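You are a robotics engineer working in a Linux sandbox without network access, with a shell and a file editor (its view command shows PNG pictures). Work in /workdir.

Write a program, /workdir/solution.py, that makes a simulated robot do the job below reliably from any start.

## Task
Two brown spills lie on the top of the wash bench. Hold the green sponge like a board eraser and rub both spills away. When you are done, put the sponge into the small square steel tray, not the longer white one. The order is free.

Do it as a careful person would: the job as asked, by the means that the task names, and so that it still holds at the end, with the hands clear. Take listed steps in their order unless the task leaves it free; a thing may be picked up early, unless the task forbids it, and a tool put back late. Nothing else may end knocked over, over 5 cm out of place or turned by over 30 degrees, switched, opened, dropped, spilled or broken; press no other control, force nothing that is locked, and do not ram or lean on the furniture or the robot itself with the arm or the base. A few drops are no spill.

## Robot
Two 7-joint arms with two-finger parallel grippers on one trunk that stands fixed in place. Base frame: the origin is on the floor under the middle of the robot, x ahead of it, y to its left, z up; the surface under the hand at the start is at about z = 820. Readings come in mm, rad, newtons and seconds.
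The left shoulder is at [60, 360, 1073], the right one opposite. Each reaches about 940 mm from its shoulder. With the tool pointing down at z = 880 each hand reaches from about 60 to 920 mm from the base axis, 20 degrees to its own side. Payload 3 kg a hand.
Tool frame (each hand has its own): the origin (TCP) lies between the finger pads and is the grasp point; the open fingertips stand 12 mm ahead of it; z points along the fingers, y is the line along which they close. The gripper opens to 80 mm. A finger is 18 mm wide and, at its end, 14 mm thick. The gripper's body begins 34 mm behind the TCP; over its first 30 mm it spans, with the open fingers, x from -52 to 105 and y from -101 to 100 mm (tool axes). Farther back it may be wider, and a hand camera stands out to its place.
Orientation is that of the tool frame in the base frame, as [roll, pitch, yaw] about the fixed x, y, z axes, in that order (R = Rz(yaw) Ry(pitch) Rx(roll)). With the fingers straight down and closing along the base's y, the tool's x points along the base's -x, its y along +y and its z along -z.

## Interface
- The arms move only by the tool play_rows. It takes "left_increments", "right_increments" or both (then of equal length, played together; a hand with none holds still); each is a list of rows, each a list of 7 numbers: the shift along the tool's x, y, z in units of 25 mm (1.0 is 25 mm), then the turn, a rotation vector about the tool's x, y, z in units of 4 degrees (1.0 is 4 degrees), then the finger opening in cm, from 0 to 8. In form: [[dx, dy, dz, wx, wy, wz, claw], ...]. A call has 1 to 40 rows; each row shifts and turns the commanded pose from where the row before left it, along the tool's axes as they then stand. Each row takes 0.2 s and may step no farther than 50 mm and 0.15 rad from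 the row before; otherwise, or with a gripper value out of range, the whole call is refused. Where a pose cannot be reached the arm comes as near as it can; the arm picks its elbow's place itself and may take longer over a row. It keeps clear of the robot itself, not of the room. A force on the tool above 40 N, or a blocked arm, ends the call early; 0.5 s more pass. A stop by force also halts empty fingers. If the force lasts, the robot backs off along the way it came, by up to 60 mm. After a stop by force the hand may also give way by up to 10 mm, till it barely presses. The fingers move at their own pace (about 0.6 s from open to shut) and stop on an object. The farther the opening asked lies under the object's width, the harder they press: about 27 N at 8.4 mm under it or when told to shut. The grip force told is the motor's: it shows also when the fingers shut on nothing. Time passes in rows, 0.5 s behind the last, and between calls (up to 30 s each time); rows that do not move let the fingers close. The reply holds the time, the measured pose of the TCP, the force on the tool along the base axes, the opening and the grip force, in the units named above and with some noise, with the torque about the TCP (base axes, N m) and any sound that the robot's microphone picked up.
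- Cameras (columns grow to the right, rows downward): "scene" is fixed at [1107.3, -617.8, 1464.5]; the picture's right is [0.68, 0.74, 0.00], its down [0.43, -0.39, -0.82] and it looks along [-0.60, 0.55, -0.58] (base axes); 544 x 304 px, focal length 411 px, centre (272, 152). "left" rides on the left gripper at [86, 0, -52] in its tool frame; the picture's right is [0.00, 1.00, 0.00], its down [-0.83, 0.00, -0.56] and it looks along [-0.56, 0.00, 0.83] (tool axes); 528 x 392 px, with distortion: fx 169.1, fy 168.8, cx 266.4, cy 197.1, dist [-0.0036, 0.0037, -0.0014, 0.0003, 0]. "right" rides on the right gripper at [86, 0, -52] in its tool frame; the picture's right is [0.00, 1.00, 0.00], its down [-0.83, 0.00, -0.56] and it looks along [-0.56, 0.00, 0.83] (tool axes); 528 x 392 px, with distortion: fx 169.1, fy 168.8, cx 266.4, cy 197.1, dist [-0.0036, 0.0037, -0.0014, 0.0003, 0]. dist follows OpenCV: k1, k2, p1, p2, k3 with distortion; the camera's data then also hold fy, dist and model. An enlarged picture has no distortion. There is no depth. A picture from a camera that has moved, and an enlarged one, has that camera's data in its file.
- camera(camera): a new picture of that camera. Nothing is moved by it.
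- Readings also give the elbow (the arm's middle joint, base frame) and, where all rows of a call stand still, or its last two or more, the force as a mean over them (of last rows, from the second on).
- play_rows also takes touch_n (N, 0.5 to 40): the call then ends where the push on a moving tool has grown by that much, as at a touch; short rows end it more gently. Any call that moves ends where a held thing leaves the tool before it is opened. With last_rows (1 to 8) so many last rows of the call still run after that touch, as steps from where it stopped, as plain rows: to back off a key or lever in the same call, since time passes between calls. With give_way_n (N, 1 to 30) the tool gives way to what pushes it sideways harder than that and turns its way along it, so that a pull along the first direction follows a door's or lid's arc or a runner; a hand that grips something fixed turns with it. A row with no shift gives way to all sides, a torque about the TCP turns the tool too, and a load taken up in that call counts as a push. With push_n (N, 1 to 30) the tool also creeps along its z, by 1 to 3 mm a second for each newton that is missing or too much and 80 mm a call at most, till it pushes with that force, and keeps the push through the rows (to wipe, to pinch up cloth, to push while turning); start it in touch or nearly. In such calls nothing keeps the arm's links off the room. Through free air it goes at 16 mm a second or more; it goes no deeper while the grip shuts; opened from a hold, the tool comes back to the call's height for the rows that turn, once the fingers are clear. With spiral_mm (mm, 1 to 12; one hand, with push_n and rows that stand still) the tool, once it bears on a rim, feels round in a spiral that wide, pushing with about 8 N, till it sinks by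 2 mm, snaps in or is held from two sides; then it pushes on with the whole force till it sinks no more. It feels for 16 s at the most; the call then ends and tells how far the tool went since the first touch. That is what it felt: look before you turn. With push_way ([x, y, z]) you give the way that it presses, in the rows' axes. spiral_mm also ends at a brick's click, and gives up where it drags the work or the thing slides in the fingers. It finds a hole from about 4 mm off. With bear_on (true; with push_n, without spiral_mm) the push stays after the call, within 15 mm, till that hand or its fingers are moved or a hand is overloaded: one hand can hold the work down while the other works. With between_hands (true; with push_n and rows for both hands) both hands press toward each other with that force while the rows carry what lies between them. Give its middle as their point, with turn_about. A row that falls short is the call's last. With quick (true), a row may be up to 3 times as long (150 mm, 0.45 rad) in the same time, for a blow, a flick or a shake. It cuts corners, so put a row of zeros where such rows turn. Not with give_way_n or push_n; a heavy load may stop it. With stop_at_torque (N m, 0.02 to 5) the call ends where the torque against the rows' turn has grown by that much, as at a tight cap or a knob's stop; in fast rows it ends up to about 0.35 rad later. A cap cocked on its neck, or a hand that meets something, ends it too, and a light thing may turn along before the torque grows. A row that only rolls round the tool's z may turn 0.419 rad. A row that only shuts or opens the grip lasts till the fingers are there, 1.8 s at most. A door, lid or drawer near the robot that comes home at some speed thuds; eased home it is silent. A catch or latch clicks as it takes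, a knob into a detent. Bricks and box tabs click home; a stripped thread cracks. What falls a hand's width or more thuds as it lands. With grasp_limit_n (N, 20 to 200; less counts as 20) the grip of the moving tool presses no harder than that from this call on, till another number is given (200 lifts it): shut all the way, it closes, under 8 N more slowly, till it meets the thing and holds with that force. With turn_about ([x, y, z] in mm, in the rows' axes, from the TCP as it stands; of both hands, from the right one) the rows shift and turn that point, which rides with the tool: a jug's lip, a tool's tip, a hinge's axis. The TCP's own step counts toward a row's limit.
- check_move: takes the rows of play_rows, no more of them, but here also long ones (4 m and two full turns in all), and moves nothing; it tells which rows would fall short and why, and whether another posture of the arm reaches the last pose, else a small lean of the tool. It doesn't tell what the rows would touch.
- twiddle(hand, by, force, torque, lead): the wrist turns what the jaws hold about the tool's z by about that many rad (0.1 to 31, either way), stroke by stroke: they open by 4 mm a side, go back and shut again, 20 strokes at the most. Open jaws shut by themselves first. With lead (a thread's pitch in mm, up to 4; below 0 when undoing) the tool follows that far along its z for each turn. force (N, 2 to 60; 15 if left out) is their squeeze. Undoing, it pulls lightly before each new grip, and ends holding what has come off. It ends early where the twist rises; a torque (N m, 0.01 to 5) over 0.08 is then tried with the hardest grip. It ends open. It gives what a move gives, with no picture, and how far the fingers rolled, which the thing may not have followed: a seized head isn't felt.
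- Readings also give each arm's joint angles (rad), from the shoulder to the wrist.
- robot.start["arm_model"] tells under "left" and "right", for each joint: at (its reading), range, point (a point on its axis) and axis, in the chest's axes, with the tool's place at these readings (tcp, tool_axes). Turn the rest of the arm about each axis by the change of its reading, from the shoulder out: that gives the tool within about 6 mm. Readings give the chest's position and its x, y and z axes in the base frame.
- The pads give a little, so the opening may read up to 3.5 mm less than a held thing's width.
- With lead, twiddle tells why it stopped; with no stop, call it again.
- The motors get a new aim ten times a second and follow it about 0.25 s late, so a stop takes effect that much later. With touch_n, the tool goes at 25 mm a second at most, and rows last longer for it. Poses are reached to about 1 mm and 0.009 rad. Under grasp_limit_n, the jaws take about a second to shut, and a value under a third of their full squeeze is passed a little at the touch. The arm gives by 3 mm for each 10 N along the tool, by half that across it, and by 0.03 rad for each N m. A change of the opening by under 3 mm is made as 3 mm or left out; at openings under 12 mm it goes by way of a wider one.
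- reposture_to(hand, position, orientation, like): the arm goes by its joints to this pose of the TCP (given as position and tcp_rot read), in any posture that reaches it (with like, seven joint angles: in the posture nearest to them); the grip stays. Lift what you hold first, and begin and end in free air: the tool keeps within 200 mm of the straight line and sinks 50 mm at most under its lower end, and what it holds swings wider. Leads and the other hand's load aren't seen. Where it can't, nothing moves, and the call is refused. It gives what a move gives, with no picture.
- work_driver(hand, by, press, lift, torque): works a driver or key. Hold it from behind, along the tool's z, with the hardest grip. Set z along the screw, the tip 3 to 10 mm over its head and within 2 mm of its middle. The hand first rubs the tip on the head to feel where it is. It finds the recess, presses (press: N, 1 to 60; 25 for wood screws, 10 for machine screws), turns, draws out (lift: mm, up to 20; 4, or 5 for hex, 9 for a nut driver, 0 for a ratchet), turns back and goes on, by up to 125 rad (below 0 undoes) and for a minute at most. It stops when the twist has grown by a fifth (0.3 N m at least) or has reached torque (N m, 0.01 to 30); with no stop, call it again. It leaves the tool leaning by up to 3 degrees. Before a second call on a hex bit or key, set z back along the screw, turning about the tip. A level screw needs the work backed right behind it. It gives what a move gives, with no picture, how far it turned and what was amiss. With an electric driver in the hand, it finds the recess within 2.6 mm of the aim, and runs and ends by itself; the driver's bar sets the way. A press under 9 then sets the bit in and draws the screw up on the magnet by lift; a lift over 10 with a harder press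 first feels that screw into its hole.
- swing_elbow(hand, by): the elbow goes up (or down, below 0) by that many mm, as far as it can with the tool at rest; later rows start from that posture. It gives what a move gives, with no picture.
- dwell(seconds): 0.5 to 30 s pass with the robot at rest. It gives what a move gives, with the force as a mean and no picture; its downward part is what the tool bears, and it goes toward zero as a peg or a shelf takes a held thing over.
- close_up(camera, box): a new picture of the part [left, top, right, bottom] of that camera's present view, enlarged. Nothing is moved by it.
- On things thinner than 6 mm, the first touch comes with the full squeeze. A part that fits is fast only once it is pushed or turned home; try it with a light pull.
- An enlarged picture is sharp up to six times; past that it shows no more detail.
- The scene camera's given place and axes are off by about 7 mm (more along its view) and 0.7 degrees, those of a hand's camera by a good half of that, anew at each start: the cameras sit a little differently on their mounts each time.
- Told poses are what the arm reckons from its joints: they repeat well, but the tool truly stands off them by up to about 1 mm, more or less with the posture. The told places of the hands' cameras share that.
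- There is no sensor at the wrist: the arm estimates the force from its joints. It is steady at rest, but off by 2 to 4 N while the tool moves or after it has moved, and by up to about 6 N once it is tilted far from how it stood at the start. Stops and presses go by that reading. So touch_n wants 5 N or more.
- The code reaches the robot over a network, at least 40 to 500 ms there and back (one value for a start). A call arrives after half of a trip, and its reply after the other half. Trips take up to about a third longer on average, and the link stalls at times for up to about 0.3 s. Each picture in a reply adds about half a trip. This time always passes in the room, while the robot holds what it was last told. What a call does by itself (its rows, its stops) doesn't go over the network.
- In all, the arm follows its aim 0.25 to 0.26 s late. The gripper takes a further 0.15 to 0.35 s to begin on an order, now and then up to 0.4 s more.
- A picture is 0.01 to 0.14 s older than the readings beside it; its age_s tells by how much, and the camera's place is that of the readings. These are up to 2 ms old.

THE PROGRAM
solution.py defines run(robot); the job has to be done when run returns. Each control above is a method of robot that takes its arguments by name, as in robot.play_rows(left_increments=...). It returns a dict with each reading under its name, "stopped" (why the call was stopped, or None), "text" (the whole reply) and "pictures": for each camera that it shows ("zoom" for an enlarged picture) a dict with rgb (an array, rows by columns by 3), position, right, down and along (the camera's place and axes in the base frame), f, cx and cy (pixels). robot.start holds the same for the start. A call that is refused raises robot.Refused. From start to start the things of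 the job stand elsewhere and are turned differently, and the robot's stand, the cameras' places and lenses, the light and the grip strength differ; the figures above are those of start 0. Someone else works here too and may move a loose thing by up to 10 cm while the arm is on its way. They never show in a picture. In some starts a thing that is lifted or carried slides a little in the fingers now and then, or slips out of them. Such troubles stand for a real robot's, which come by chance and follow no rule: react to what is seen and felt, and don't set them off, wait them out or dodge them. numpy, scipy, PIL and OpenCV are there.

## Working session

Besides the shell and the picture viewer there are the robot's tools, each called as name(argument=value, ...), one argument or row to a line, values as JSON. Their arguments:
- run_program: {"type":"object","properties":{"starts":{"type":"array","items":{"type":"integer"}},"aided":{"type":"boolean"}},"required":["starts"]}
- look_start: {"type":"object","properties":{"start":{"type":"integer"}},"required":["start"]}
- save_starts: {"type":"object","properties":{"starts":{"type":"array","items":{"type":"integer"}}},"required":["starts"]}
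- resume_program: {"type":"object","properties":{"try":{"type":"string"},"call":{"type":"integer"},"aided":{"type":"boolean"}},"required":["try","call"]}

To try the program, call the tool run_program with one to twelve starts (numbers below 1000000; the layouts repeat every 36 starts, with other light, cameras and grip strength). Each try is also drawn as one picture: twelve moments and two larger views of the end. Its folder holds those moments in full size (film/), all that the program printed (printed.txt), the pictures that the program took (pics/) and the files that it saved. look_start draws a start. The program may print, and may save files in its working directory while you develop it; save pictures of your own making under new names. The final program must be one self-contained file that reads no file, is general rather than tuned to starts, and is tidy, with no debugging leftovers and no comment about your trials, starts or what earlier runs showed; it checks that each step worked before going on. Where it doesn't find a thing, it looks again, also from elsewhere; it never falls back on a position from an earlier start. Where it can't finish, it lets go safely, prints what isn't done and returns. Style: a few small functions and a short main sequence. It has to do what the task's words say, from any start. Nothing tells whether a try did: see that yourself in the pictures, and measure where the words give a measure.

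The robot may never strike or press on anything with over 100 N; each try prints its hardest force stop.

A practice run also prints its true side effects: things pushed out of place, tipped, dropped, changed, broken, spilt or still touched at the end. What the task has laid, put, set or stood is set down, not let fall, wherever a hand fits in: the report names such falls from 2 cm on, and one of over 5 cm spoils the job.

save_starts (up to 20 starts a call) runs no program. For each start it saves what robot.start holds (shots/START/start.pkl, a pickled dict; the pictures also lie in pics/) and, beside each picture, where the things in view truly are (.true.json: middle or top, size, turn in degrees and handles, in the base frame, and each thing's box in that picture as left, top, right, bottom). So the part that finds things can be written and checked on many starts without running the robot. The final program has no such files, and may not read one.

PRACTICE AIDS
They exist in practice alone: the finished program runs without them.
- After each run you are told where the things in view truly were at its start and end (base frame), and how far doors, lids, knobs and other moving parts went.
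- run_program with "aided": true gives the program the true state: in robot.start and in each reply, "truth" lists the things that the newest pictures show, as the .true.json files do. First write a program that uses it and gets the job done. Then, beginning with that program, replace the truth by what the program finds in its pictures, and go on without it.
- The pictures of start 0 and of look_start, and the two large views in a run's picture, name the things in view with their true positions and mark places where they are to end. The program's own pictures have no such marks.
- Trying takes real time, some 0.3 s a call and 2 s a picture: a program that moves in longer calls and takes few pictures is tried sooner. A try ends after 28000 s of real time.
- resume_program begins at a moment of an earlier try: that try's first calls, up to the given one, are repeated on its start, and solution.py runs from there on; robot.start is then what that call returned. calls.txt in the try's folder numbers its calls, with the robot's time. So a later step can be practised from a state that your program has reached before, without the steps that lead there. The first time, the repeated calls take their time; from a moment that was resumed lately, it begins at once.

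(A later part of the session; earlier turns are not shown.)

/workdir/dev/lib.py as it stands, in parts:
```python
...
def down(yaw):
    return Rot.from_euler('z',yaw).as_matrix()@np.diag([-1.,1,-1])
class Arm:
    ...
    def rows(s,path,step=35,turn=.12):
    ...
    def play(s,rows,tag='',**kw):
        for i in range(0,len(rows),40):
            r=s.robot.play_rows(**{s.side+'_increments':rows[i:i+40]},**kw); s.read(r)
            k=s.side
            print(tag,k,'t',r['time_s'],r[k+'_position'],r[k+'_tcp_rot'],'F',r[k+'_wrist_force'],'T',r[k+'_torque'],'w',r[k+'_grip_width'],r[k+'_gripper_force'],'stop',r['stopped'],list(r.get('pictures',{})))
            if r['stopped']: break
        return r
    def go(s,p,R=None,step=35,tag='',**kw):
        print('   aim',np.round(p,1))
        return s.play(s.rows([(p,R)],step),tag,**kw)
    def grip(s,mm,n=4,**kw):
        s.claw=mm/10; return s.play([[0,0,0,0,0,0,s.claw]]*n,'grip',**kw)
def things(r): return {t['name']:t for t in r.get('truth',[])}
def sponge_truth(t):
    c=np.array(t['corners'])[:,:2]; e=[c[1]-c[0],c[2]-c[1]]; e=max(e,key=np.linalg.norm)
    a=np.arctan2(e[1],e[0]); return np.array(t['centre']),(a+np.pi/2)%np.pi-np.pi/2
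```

```bash
cd /workdir; ls runs/003_start3 runs/003_start3/pics; grep -vE '^(left_|right_|chest|time_s)' runs/003_start3/printed.txt | cut -c1-420; cat runs/003_start3/calls.txt | head -8 | cut -c1-200
```

```text
runs/003_start3:
calls.txt
film
film.png
pics
printed.txt
solution.py

runs/003_start3/pics:
000_left.json
000_left.png
000_right.json
000_right.png
000_scene.json
000_scene.png
005_left.json
005_left.png
007_left.json
007_left.png
008_zoom.json
008_zoom.png
010_left.json
010_left.png
018_left.json
018_left.png
019_zoom.json
019_zoom.png
024_left.json
024_left.png
035_left.json
035_left.png
036_scene.json
036_scene.png
[{'name': 'sponge', 'centre': [568.0, 33.0, 836.0], 'corners': [[546.0, 82.0, 837.0], [531.0, -6.0, 849.0], [589.0, -16.0, 837.0], [605.0, 72.0, 823.0]], 'top_z': 852.0}, {'name': 'drip tray', 'centre': [536.0, -430.0, 845.0], 'size': [160.0, 140.0, 50.0], 'yaw': 111.0, 'tilt': 0, 'foot_top_z': [820.0, 870.0]}, {'name': 'smeared pump casing', 'centre': [800.0, -287.0, 904.0], 'size': [170.0, 170.0, 168.0], 'yaw': 0.0
   aim [ 500 -350 1150]
 right t 1.5 [499.8, -349.7, 1149.7] [3.14, 0.002, -3.141] F [1.0, 0.4, -0.3] T [-0.01, 0.22, -0.19] w 80.0 0.1 stop None []
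right joints allow a turn about the tool's z of: [2.094, -4.538]
right hand would fall short: row 17 (row 17: the arm is stretched; short by 13.0 mm and 0.0 rad; no clear posture reaches the last pose from here; it does with the tool turned by [0.367, -0.367, 0.0] rad about the base axes) ['stopped', 'text', 'right hand would fall short', 'truth', 'pictures']
   aim [ 568.   33. 1000.]
 left t 5.1 [567.9, 33.6, 1000.4] [-3.14, 0.004, -1.736] F [-0.8, 1.9, 0.9] T [-0.13, -0.1, -0.08] w 80.0 0.1 stop None []
taken ['left']
   aim [568.  33. 900.]
 left t 7.0 [567.5, 32.3, 899.8] [-3.138, 0.002, -1.74] F [-0.9, 1.7, -0.1] T [-0.08, -0.17, -0.02] w 80.0 0.1 stop None []
5.07 times; it has an f, cx and cy of its own {'zoom': {'position': array([1119.1, -432.1, 1510.3]), 'right': array([0.4387, 0.8986, 0.    ]), 'down': array([ 0.557 , -0.2719, -0.7848]), 'along': array([-0.7052,  0.3443, -0.6198]), 'f': 2115.9, 'cx': -148.5, 'cy': -40.5, 'age_s': 0.067, 'rgb': (304, 544, 3)}}
   aim [568.  33. 842.]
 left t 9.7 [567.5, 32.9, 842.3] [-3.138, 0.002, -1.74] F [0.3, 1.1, 0.2] T [-0.03, 0.04, -0.01] w 80.0 0.1 stop None []
grip left t 12.0 [567.6, 33.2, 842.2] [-3.14, 0.002, -1.74] F [0.4, 1.1, -0.1] T [-0.03, 0.03, 0.02] w 59.2 2.3 stop None []
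grip left t 13.8 [567.6, 33.2, 842.3] [-3.14, 0.002, -1.74] F [0.4, 1.0, 0.0] T [-0.02, 0.03, 0.01] w 54.7 4.2 stop None []
grip left t 15.3 [567.6, 33.2, 841.9] [-3.14, 0.002, -1.74] F [-0.1, 1.1, 1.2] T [-0.02, -0.04, 0.02] w 51.8 4.0 stop stopped in row 4 (left hand): the held thing left the tool; the commanded pose is now the measured one []
grip left t 17.1 [567.6, 33.1, 842.5] [-3.14, 0.002, -1.74] F [-0.1, 1.0, 0.9] T [0.01, -0.01, 0.02] w 46.1 5.5 stop stopped in row 4 (left hand): the held thing left the tool; the commanded pose is now the measured one []
grip left t 19.8 [567.8, 32.8, 843.3] [-3.138, 0.002, -1.74] F [-0.1, 0.1, 1.5] T [0.12, -0.04, 0.03] w 21.8 21.9 stop None []
   aim [568.  33. 920.]
 left t 22.2 [567.6, 33.4, 918.7] [-3.138, 0.002, -1.74] F [1.1, 1.0, 0.5] T [-0.1, -0.01, 0.11] w 21.4 22.2 stop None []
   aim [560 200 920]
 left t 25.4 [560.0, 200.3, 920.3] [3.136, 0.0, -3.137] F [0.4, -0.9, 0.2] T [0.03, -0.03, 0.09] w 21.4 21.9 stop None []
   aim [640 200 920]
 left t 26.8 [640.3, 199.3, 920.6] [-3.138, -0.003, 3.138] F [-1.6, 0.0, 0.2] T [0.04, -0.19, 0.02] w 21.4 21.6 stop None []
   aim [640 200 855]
 left t 28.6 [640.3, 199.5, 855.1] [-3.138, 0.0, 3.138] F [-0.1, 0.1, 0.5] T [0.07, 0.01, -0.02] w 21.4 21.8 stop None []
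   aim [640 200 825]
touch left t 31.0 [640.4, 200.1, 841.6] [-3.136, 0.002, 3.14] F [-0.2, 0.3, 4.9] T [0.03, -0.06, -0.01] w 21.8 22.1 stop stopped in row 8 (left hand): the force on the tool changed by as much as was asked; the commanded pose now lies on the row's line, as far along as the tool got []
push left t 35.2 [640.8, 200.1, 839.7] [-3.136, 0.006, 3.14] F [-1.3, 1.2, 9.3] T [0.0, -0.05, 0.0] w 22.1 22.9 stop None []
left joints allow a turn about the tool's z of: [4.538, -2.443]
wipe left t 39.8 [638.4, 199.7, 837.9] [-3.136, 0.002, 3.138] F [-6.8, 0.2, 10.4] T [0.05, -0.18, 0.03] w 21.8 22.5 stop None []
left joints allow a turn about the tool's z of: [4.538, -2.443]
   aim [640 200 900]
 left t 41.0 [640.7, 200.9, 895.9] [-3.138, 0.0, 3.14] F [-0.6, 0.5, -0.4] T [0.07, -0.12, -0.01] w 21.4 21.9 stop None []
   aim [ 560  200 1000]
 left t 42.7 [560.3, 199.3, 999.5] [-3.138, 0.002, 3.14] F [-0.8, -0.5, -0.8] T [0.04, -0.01, 0.04] w 21.4 21.6 stop None []
1 1.5 s play_rows
2 1.9 s check_move
3 5.1 s play_rows
4 5.4 s camera
5 7.0 s play_rows
6 7.4 s camera
7 7.9 s close_up
8 9.7 s play_rows
```

View /workdir/runs/003_start3/film.png

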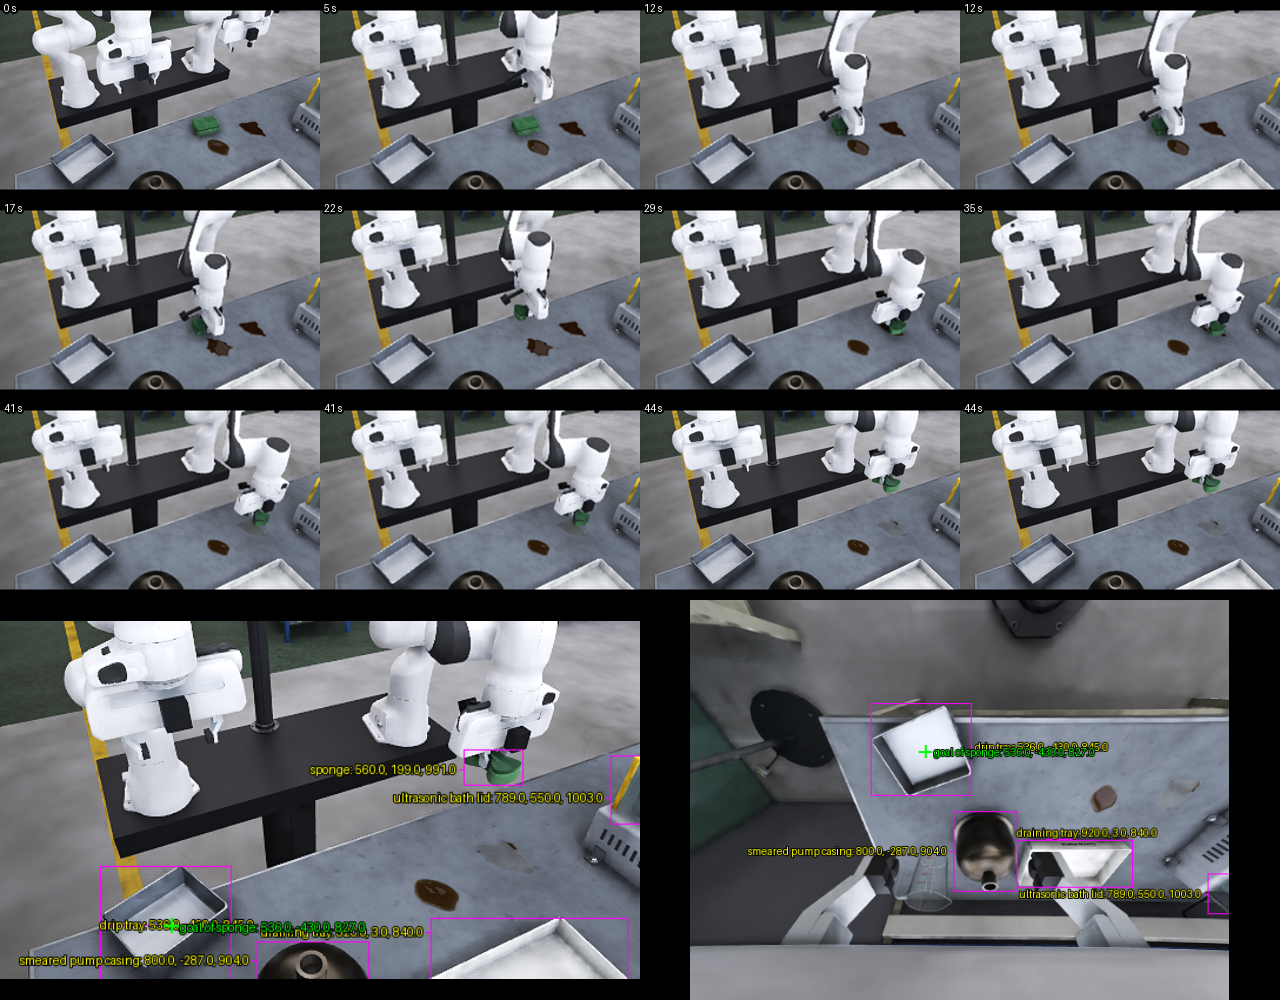

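```bash
cd /workdir; cat > dev/mont.py <<'E'
import sys,cv2,numpy as np
out,cols,scale=sys.argv[1],int(sys.argv[2]),float(sys.argv[3])
ims=[]
for f in sys.argv[4:]:
    im=cv2.imread(f); im=cv2.resize(im,None,fx=scale,fy=scale,interpolation=cv2.INTER_AREA if scale<1 else cv2.INTER_CUBIC)
    cv2.putText(im,f.replace('runs/','').replace('pics/','').replace('.png','')[-34:],(3,14),0,.45,(0,255,255),1); ims.append(im)
h=max(i.shape[0] for i in ims); w=max(i.shape[1] for i in ims)
ims=[cv2.copyMakeBorder(i,0,h-i.shape[0],0,w-i.shape[1],0) for i in ims]
while len(ims)%cols: ims.append(np.zeros_like(ims[0]))
cv2.imwrite(out,np.vstack([np.hstack(ims[i:i+cols]) for i in range(0,len(ims),cols)]))
E
P=runs/003_start3/pics; python3 dev/mont.py dev/m.png 3 1 $P/005_left.png $P/007_left.png $P/008_zoom.png $P/010_left.png $P/018_left.png $P/019_zoom.png $P/024_left.png $P/035_left.png $P/036_scene.png
```

```text
(no output)
```

View /workdir/dev/m.png

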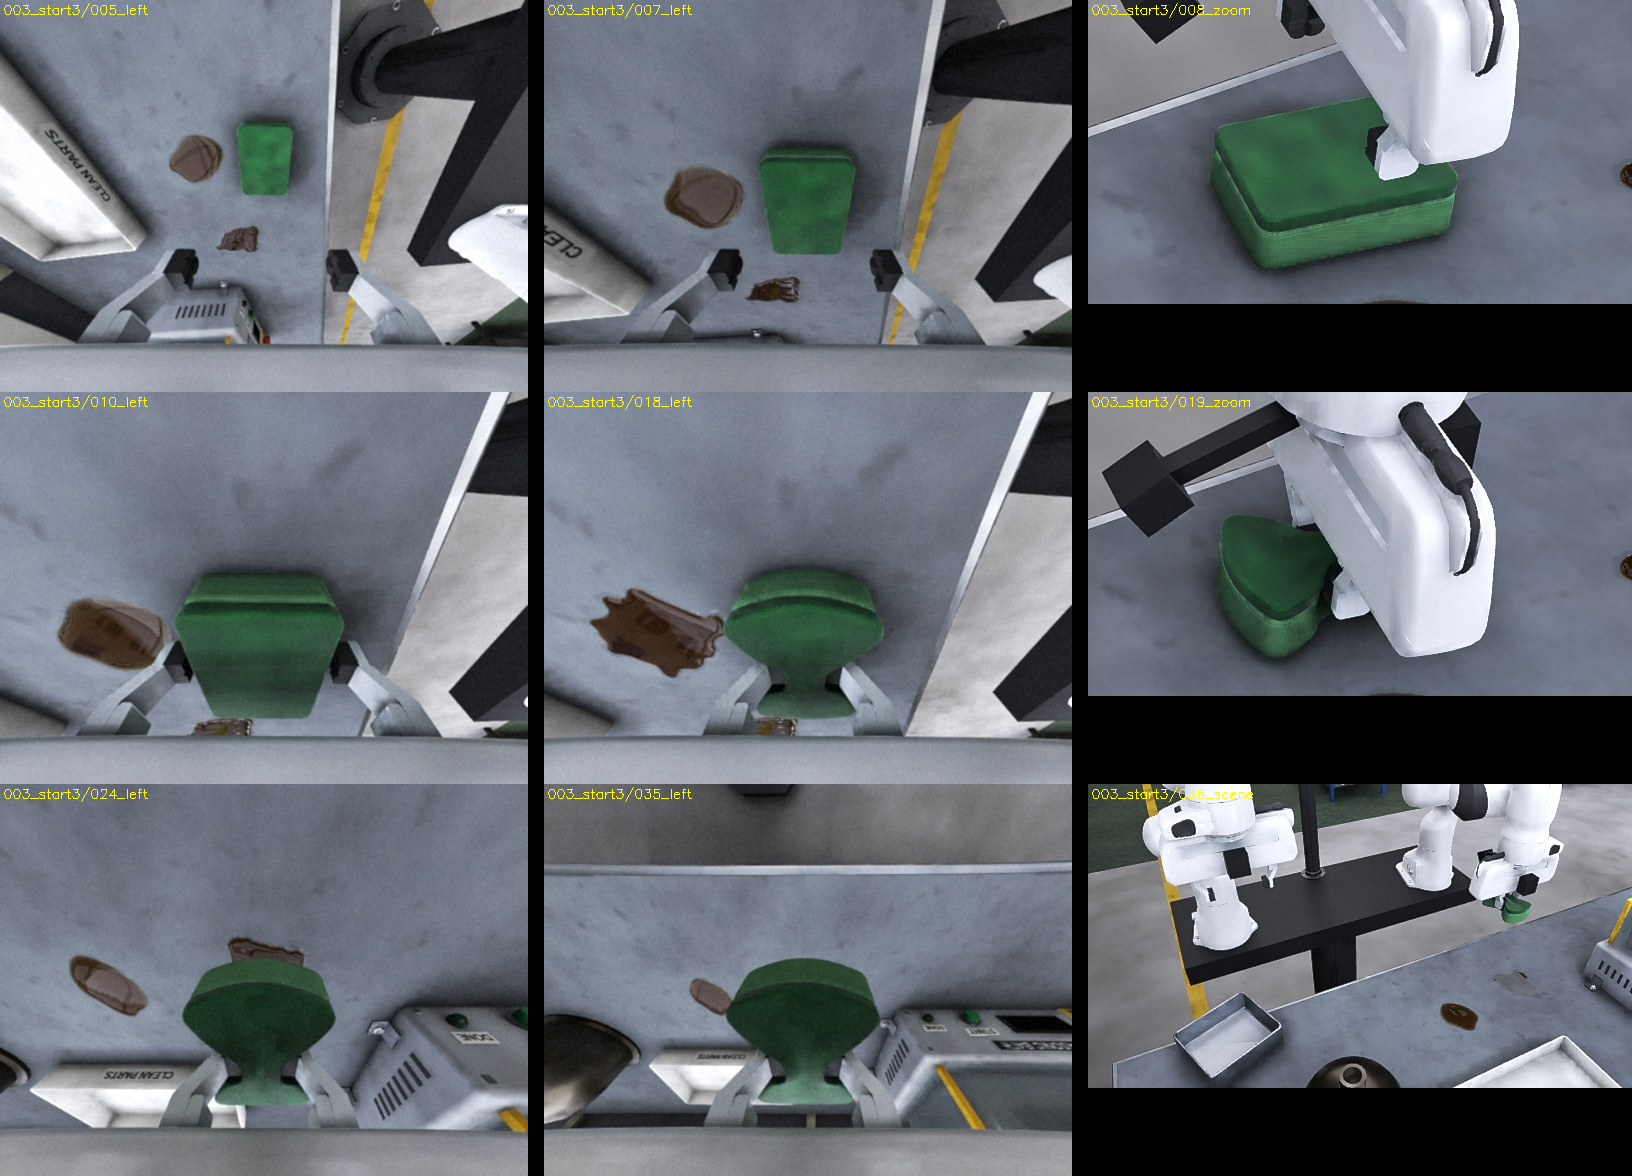

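```bash
cd /workdir; cat >> dev/lib.py <<'E'
def proj(p,P):
    d=np.asarray(P,float)-p['position']; z=d@p['along']
    return np.array([p['f']*(d@p['right'])/z+p['cx'],p['f']*(d@p['down'])/z+p['cy']])
def zoom(robot,P,w=45):
    u,v=proj(robot.start['pictures']['scene'],P)
    return robot.close_up(camera='scene',box=[int(u-w),int(v-w*.56),int(u+w),int(v+w*.56)])
E
cat dev/lib.py > solution.py; cat >> solution.py <<'E'
def run(robot):
    L,R=Arm(robot,'left'),Arm(robot,'right')
    c,a=sponge_truth(things(robot.start)['sponge'])
    L.go([450,420,1150])
    # drag with the right hand
    sh=np.array([60,-360.]); u=(c[:2]-sh)/np.linalg.norm(c[:2]-sh); h=np.arctan2(u[1],u[0])
    Q=Rot.from_rotvec(np.radians(25)*np.array([u[1],-u[0],0])).as_matrix()@down(h)
    print(Q[:,2])
    R.claw=0
    tip=np.array([c[0],c[1],852.])
    p=tip-Q[:,2]*12
    R.go(p+[-40*u[0],-40*u[1],130],Q)
    R.go(p+[0,0,15],Q)
    zoom(robot,c,70)
    R.go(p+[0,0,-12],Q,step=3,touch_n=5,tag='touch')
    zoom(robot,c,70)
    r=R.go(R.p+[-110*u[0],-110*u[1],0],Q,step=10,tag='drag')
    zoom(robot,c-[55,0,0],70)
    R.go(R.p+[0,0,60]); R.claw=8
    R.go([700,-150,1000],down(0))
    r=robot.camera(camera='right')
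    c,a=sponge_truth(things(r)['sponge']); print(c,a)
    R.go([c[0],c[1],900],down(a)); R.go([c[0],c[1],843],step=15); R.grip(0,1)
    R.go([c[0],c[1],880]); R.go([620,-50,880],down(0)); R.go([620,-50,850]); R.go([620,-50,830],step=3,touch_n=5,tag='touch')
    R.grip(80,1); R.go([620,-50,950]); r=robot.camera(camera='right'); print(things(r)['sponge'])
    R.go([480,-350,1100])
    c,a=sponge_truth(things(r)['sponge'])
    L.go([c[0],c[1],920],down(a)); L.go([c[0],c[1],843],step=15); L.grip(0,1); L.go([c[0],c[1],880])
    for s in ([718,75],[700,255]):
        x,y=s
        zoom(robot,[x,y,820])
        for k in range(4):
            L.go([x-45,y-22,880],down(0)); L.go([x-45,y-22,852]); L.go([x-45,y-22,825],step=3,touch_n=6,tag='touch')
            z=L.p[2]
            path=[([x+45,y-22,z],None),([x+45,y,z],None),([x-45,y,z],None),([x-45,y+22,z],None),([x+45,y+22,z],None)]
            L.play([[0,0,0,0,0,0,0]]*3+L.rows(path,step=12),'wipe',push_n=10)
            L.go([x+45,y+22,890]); L.go([x+80,y,930]); robot.camera(camera='left')
            L.go([x-150,y,930]); zoom(robot,[x,y,820])
E
```

```text
(no output)
```

run_program(
  starts=[8],
  aided=true,
)

```text
start 8: the program ran to its end; ended at 167 s after 100 calls; force stops 0; side effects: wash sponge is still touched; picture: runs/004_start8/film.png
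truly, at the start (base frame, mm): sponge middle [885.0, -119.0, 836.0]; drip tray middle [779.0, -424.0, 845.0], turned 14.0 degrees
truly, at the end (base frame, mm): sponge middle [549.0, 256.0, 919.0]; drip tray middle [779.0, -424.0, 845.0], turned 14.0 degrees
truly, parts that move: ultrasonic bath start button slides from 0 (shut) to 5 (open) mm: -0 at the start, -0 to -0 on the way, -0 at the end; ultrasonic bath lid turns from 0 (shut) to 100 (open) degrees: -0 at the start, -0 to -0 on the way, -0 at the end
7] w 18.7 29.3 stop None []
   aim [550 255 930]
 left t 136.7 [549.8, 255.1, 928.5] [-3.14, 0.0, -3.138] F [1.1, 0.9, -0.6] T [-0.08, 0.29, 0.18] w 18.7 29.1 stop None []
   aim [655 233 880]
 left t 138.2 [656.1, 233.0, 880.6] [-3.14, 0.0, -3.14] F [-1.6, -0.1, 0.7] T [0.05, 0.01, 0.03] w 18.7 29.1 stop None []
   aim [655 233 852]
 left t 138.9 [654.6, 232.8, 852.0] [-3.14, 0.003, 3.138] F [0.3, -0.8, 0.7] T [0.12, 0.33, 0.14] w 18.7 29.3 stop None []
   aim [655 233 825]
touch left t 140.6 [654.9, 232.6, 844.9] [-3.14, 0.002, 3.138] F [-0.2, 0.3, 2.6] T [-0.04, 0.22, 0.1] w 18.7 28.9 stop stopped in row 5 (left hand): the force on the tool changed by as much as was asked; the commanded pose now lies on the row's line, as far along as the tool got []
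wipe left t 147.4 [745.0, 277.1, 838.9] [-3.14, 0.005, 3.138] F [-6.6, -0.6, 11.0] T [0.02, 0.12, 0.07] w 19.1 29.5 stop None []
   aim [745 277 890]
 left t 148.6 [745.1, 277.3, 885.0] [-3.14, 0.002, 3.138] F [-0.3, -0.5, -0.6] T [-0.06, 0.06, 0.12] w 18.7 28.8 stop None []
   aim [780 255 930]
 left t 149.5 [780.4, 255.4, 929.5] [3.141, 0.002, 3.138] F [-0.5, 0.5, -1.1] T [-0.02, 0.16, 0.08] w 18.7 28.5 stop None []
   aim [550 255 930]
 left t 151.8 [549.0, 253.9, 929.7] [-3.14, 0.002, 3.138] F [0.6, -0.2, 0.0] T [0.13, 0.21, 0.04] w 18.7 28.8 stop None []
   aim [655 233 880]
 left t 153.3 [656.2, 233.4, 880.2] [3.141, -0.004, -3.136] F [-1.4, 0.8, 0.5] T [-0.17, -0.02, 0.12] w 18.7 29.3 stop None []
   aim [655 233 852]
 left t 154.1 [655.0, 233.3, 852.5] [3.141, -0.002, -3.136] F [-0.9, -1.0, -0.1] T [0.14, 0.1, 0.18] w 18.7 29.2 stop None []
   aim [655 233 825]
touch left t 155.7 [655.0, 233.2, 844.9] [3.141, -0.004, -3.136] F [-1.1, -0.4, 1.7] T [0.06, 0.09, 0.11] w 18.7 29.5 stop stopped in row 5 (left hand): the force on the tool changed by as much as was asked; the commanded pose now lies on the row's line, as far along as the tool got []
wipe left t 162.5 [744.3, 276.2, 839.0] [-3.141, 0.0, -3.138] F [-5.1, -0.3, 10.6] T [-0.06, 0.18, 0.15] w 19.1 29.6 stop None []
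   aim [745 277 890]
 left t 163.5 [745.5, 277.3, 883.8] [3.14, -0.004, -3.139] F [0.6, -0.1, -2.0] T [0.0, 0.12, -0.03] w 18.7 28.7 stop None []
   aim [780 255 930]
 left t 164.4 [779.4, 254.2, 930.7] [3.14, -0.004, -3.139] F [-0.8, -0.6, -2.1] T [0.09, 0.05, 0.06] w 18.7 28.9 stop None []
   aim [550 255 930]
 left t 166.6 [549.9, 256.1, 929.4] [3.142, -0.002, -3.139] F [1.0, 0.0, -0.8] T [0.0, 0.19, 0.0] w 18.7 29.1 stop None []
```

```bash
cd /workdir; head -44 runs/004_start8/printed.txt | cut -c1-260; P=runs/004_start8/pics; ls $P/*.png | tr '\n' ' '; python3 dev/mont.py dev/m.png 4 .75 $(ls $P/*zoom.png); python3 dev/mont.py dev/m2.png 4 .75 $(ls $P/*left.png | tail -8)
```

```text
   aim [ 450  420 1150]
 left t 2.4 [449.4, 419.6, 1150.5] [-3.138, 0.002, 3.141] F [1.1, -1.3, -0.4] T [0.15, 0.22, 0.04] w 79.9 0.1 stop None []
[ 0.40566393  0.11850304 -0.90630779]
   aim [ 841.7 -131.6  992.9]
 right t 5.3 [841.4, -131.7, 992.4] [3.14, 0.435, -2.854] F [-1.3, -0.9, -0.3] T [0.08, -0.27, 0.07] w 0.0 20.5 stop None []
   aim [ 880.1 -120.4  877.9]
 right t 6.7 [880.8, -120.4, 879.2] [-3.14, 0.442, -2.861] F [-1.0, -1.2, -0.1] T [0.15, -0.33, 0.07] w 0.0 21.2 stop None []
   aim [ 880.1 -120.4  850.9]
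touch right t 9.4 [881.1, -120.8, 861.6] [3.14, 0.433, -2.854] F [-0.7, 0.1, 2.3] T [0.28, -0.06, 0.19] w 0.0 21.0 stop stopped in row 10 (right hand): the force on the tool changed by as much as was asked; the commanded pose now lies on the row's line, as far
   aim [ 775.5 -151.6  861.6]
drag right t 12.3 [775.7, -151.8, 861.6] [-3.138, 0.441, -2.857] F [2.7, -0.4, 3.6] T [0.27, -0.03, -0.06] w 0.0 20.9 stop None []
   aim [ 775.7 -151.8  921.6]
 right t 13.6 [774.4, -151.9, 919.0] [-3.14, 0.434, -2.859] F [-0.5, -0.7, -1.1] T [0.19, -0.21, -0.13] w 0.0 20.5 stop None []
   aim [ 700 -150 1000]
 right t 15.2 [699.8, -149.1, 999.6] [3.14, 0.004, 3.14] F [-0.5, -1.4, -1.5] T [0.26, -0.06, -0.2] w 79.9 0.2 stop None []
[ 780. -150.  836.] 1.4923062241575646
   aim [ 780. -150.  900.]
 right t 18.5 [780.1, -150.7, 900.0] [3.135, -0.002, -1.648] F [-0.5, -0.5, 0.4] T [0.05, -0.21, -0.11] w 79.9 0.1 stop None []
   aim [ 780. -150.  843.]
 right t 19.9 [780.6, -149.7, 843.0] [3.135, -0.002, -1.651] F [0.2, 0.1, 1.1] T [0.17, -0.02, -0.05] w 79.9 0.1 stop None []
grip right t 22.1 [780.4, -150.0, 843.9] [3.138, 0.0, -1.651] F [-0.6, 0.4, 3.0] T [-0.13, 0.14, 0.04] w 20.5 24.9 stop None []
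   aim [ 780. -150.  880.]
 right t 23.0 [780.2, -150.4, 879.2] [3.138, 0.0, -1.651] F [0.4, -2.0, -0.9] T [0.42, -0.08, -0.05] w 19.1 28.4 stop None []
   aim [620 -50 880]
 right t 26.4 [619.6, -49.3, 879.3] [3.14, 0.002, -3.138] F [0.5, -0.9, 0.5] T [0.2, 0.07, -0.1] w 19.1 28.2 stop None []
   aim [620 -50 850]
 right t 27.2 [619.9, -49.8, 849.7] [3.138, 0.002, -3.138] F [-0.6, -1.1, 0.0] T [0.37, -0.12, 0.01] w 19.1 27.8 stop None []
   aim [620 -50 830]
touch right t 28.7 [620.4, -49.6, 845.0] [3.138, 0.002, -3.138] F [-1.4, -0.8, 0.6] T [0.19, -0.17, -0.05] w 19.1 28.2 stop stopped in row 5 (right hand): the force on the tool changed by as much as was asked; the commanded pose now lies on the row's line, as 
grip right t 30.1 [619.9, -50.0, 844.6] [3.138, 0.002, -3.136] F [-0.8, -0.4, -2.0] T [0.21, -0.3, 0.04] w 79.9 0.2 stop None []
   aim [620 -50 950]
 right t 31.5 [620.0, -50.4, 948.7] [3.138, 0.002, -3.136] F [-0.8, -1.8, -1.3] T [0.34, -0.24, -0.21] w 79.9 0.0 stop None []
{'name': 'sponge', 'centre': [620.0, -50.0, 836.0], 'corners': [[665.0, -21.0, 823.0], [575.0, -20.0, 823.0], [575.0, -80.0, 823.0], [665.0, -81.0, 849.0]], 'top_z': 852.0}
   aim [ 480 -350 1100]
 right t 34.4 [477.5, -347.9, 1102.7] [3.136, 0.004, -3.136] F [1.2, 0.6, -0.1] T [0.11, 0.12, -0.12] w 79.9 0.1 stop None []
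   aim [620. -50. 920.]
 left t 38.2 [620.0, -49.6, 918.0] [3.136, -0.004, 3.136] F [-0.7, 0.4, 0.3] T [-0.07, 0.07, 0.02] w 79.9 0.0 stop None []
   aim [620. -50. 843.]
 left t 40.0 [621.1, -49.8, 843.4] [3.14, -0.001, 3.128] F [-1.1, 0.5, 1.5] T [-0.01, 0.11, 0.09] w 79.9 0.1 stop None []
grip left t 43.0 [620.7, -49.8, 844.5] [3.136, -0.002, 3.128] F [-0.5, 0.7, 2.9] T [-0.03, 0.11, 0.04] w 19.4 28.2 stop None []
   aim [620. -50. 880.]
 left t 44.0 [620.1, -49.5, 878.7] [3.136, 0.0, 3.128] F [-0.8, 0.8, -1.2] T [0.05, 0.01, 0.0] w 18.7 28.8 stop None []
   aim [673  53 880]
 left t 45.5 [673.1, 52.2, 879.7] [-3.14, -0.007, -3.141] F [-1.1, -0.9, -0.4] T [0.12, 0.06, 0.05] w 18.7 29.0 stop None []
runs/004_start8/pics/000_left.png runs/004_start8/pics/000_right.png runs/004_start8/pics/000_scene.png runs/004_start8/pics/005_zoom.png runs/004_start8/pics/007_zoom.png runs/004_start8/pics/010_zoom.png runs/004_start8/pics/013_right.png runs/004_start8/pics/026_right.png runs/004_start8/pics/034_zoom.png runs/004_start8/pics/042_left.png runs/004_start8/pics/044_zoom.png runs/004_start8/pics/053_left.png runs/004_start8/pics/055_zoom.png runs/004_start8/pics/064_left.png runs/004_start8/pics/066_zoom.png runs/004_start8/pics/075_left.png runs/004_start8/pics/077_zoom.png runs/004_start8/pics/078_zoom.png runs/004_start8/pics/087_left.png runs/004_start8/pics/089_zoom.png runs/004_start8/pics/098_left.png runs/004_start8/pics/100_zoom.png runs/004_start8/pics/109_left.png runs/004_start8/pics/111_zoom.png runs/004_start8/pics/119_left.png runs/004_start8/pics/121_zoom.png 
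```

View /workdir/dev/m.png

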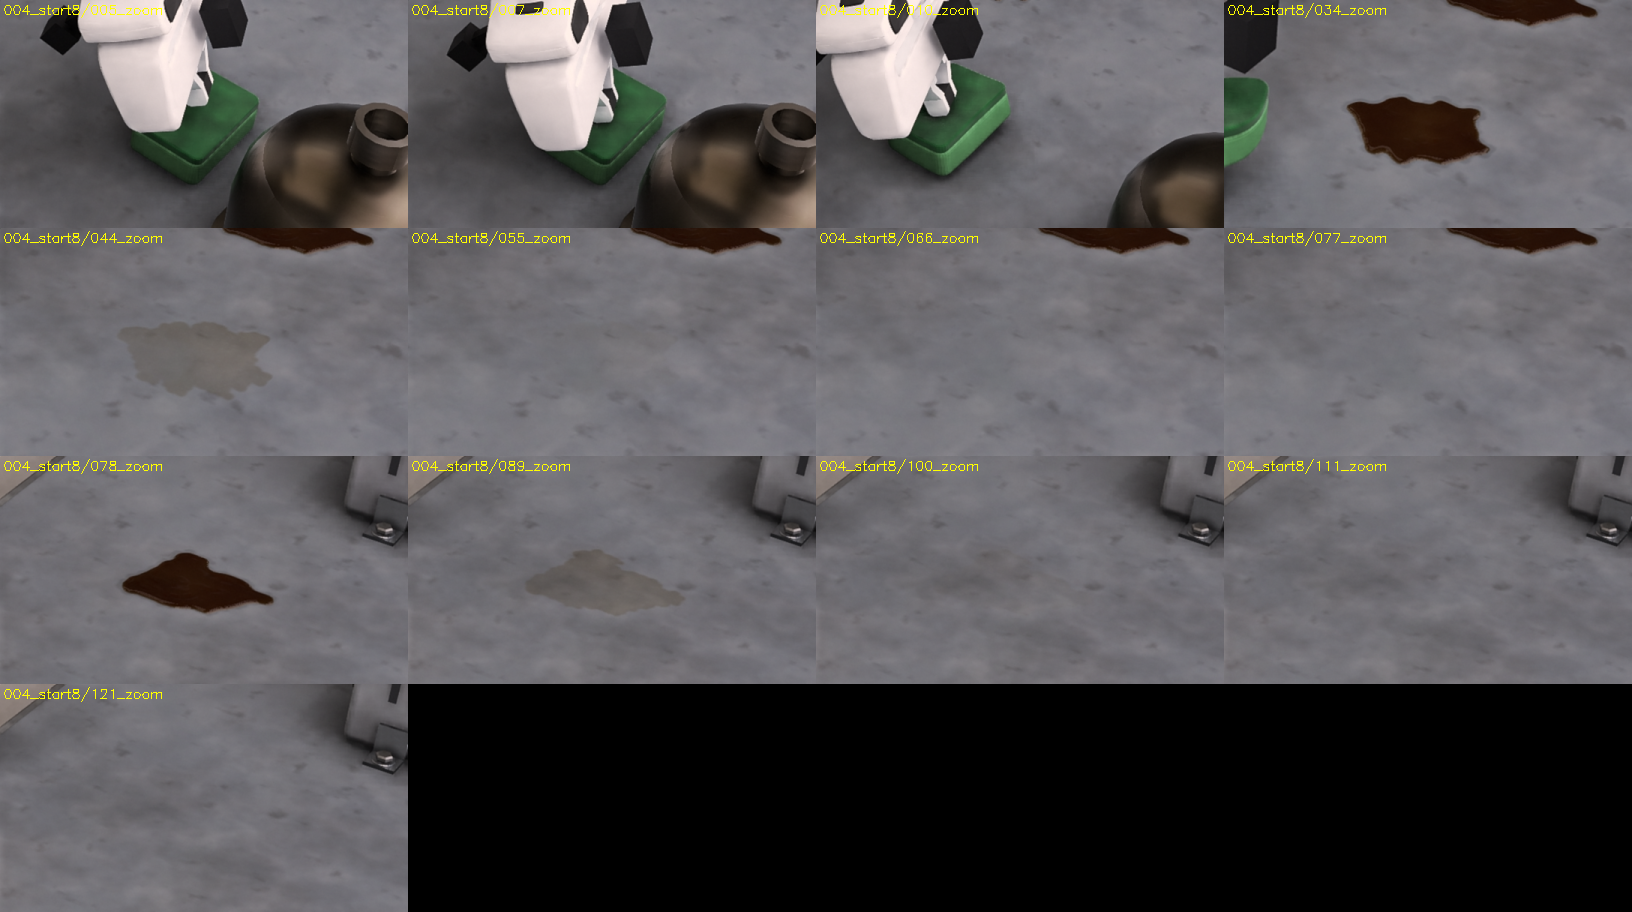

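View /workdir/dev/m2.png

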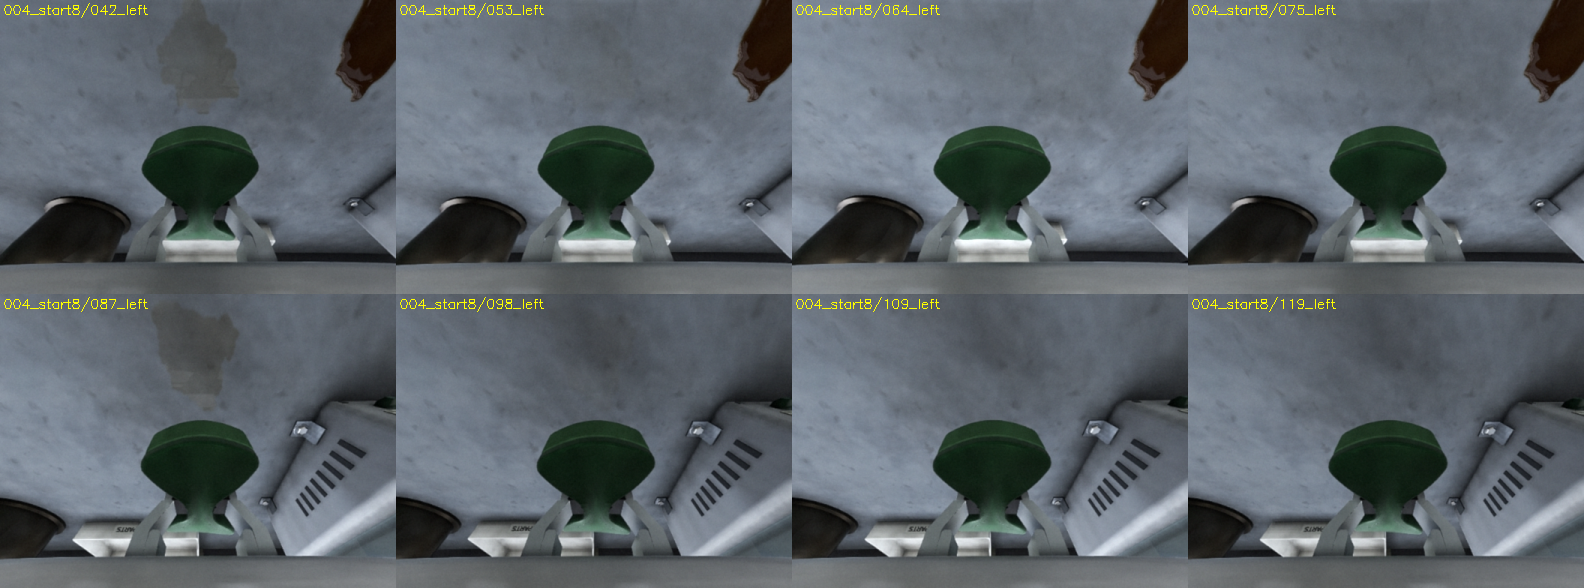

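```bash
cd /workdir; cat dev/lib.py > solution.py; cat >> solution.py <<'E'
def run(robot):
    L,R=Arm(robot,'left'),Arm(robot,'right')
    out={}
    def shot(name,cam):
        r=robot.camera(camera=cam); out[name]=dict(r['pictures'][cam],truth=r['truth'])
    L.go([590,230,1180],down(0)); R.go([590,-300,1180],down(0))
    shot('left','left'); shot('right','right')
    th=things({'truth':robot.start['truth']+out['left']['truth']+out['right']['truth']})
    L.go([450,400,1180])
    c,a=sponge_truth(th['sponge'])
    def near(p,m):
        d=p[:2]-[60,-360]; return p[:2]-d/np.linalg.norm(d)*max(0,np.linalg.norm(d)-m)
    R.go([*near(c,740),1030],down(0)); shot('sponge','right')
    t=np.array(th['drip tray']['centre'])
    R.go([*near(t,740),1050],down(0)); shot('tray','right')
    pickle.dump(out,open('views.pkl','wb'))
E
```

```text
(no output)
```

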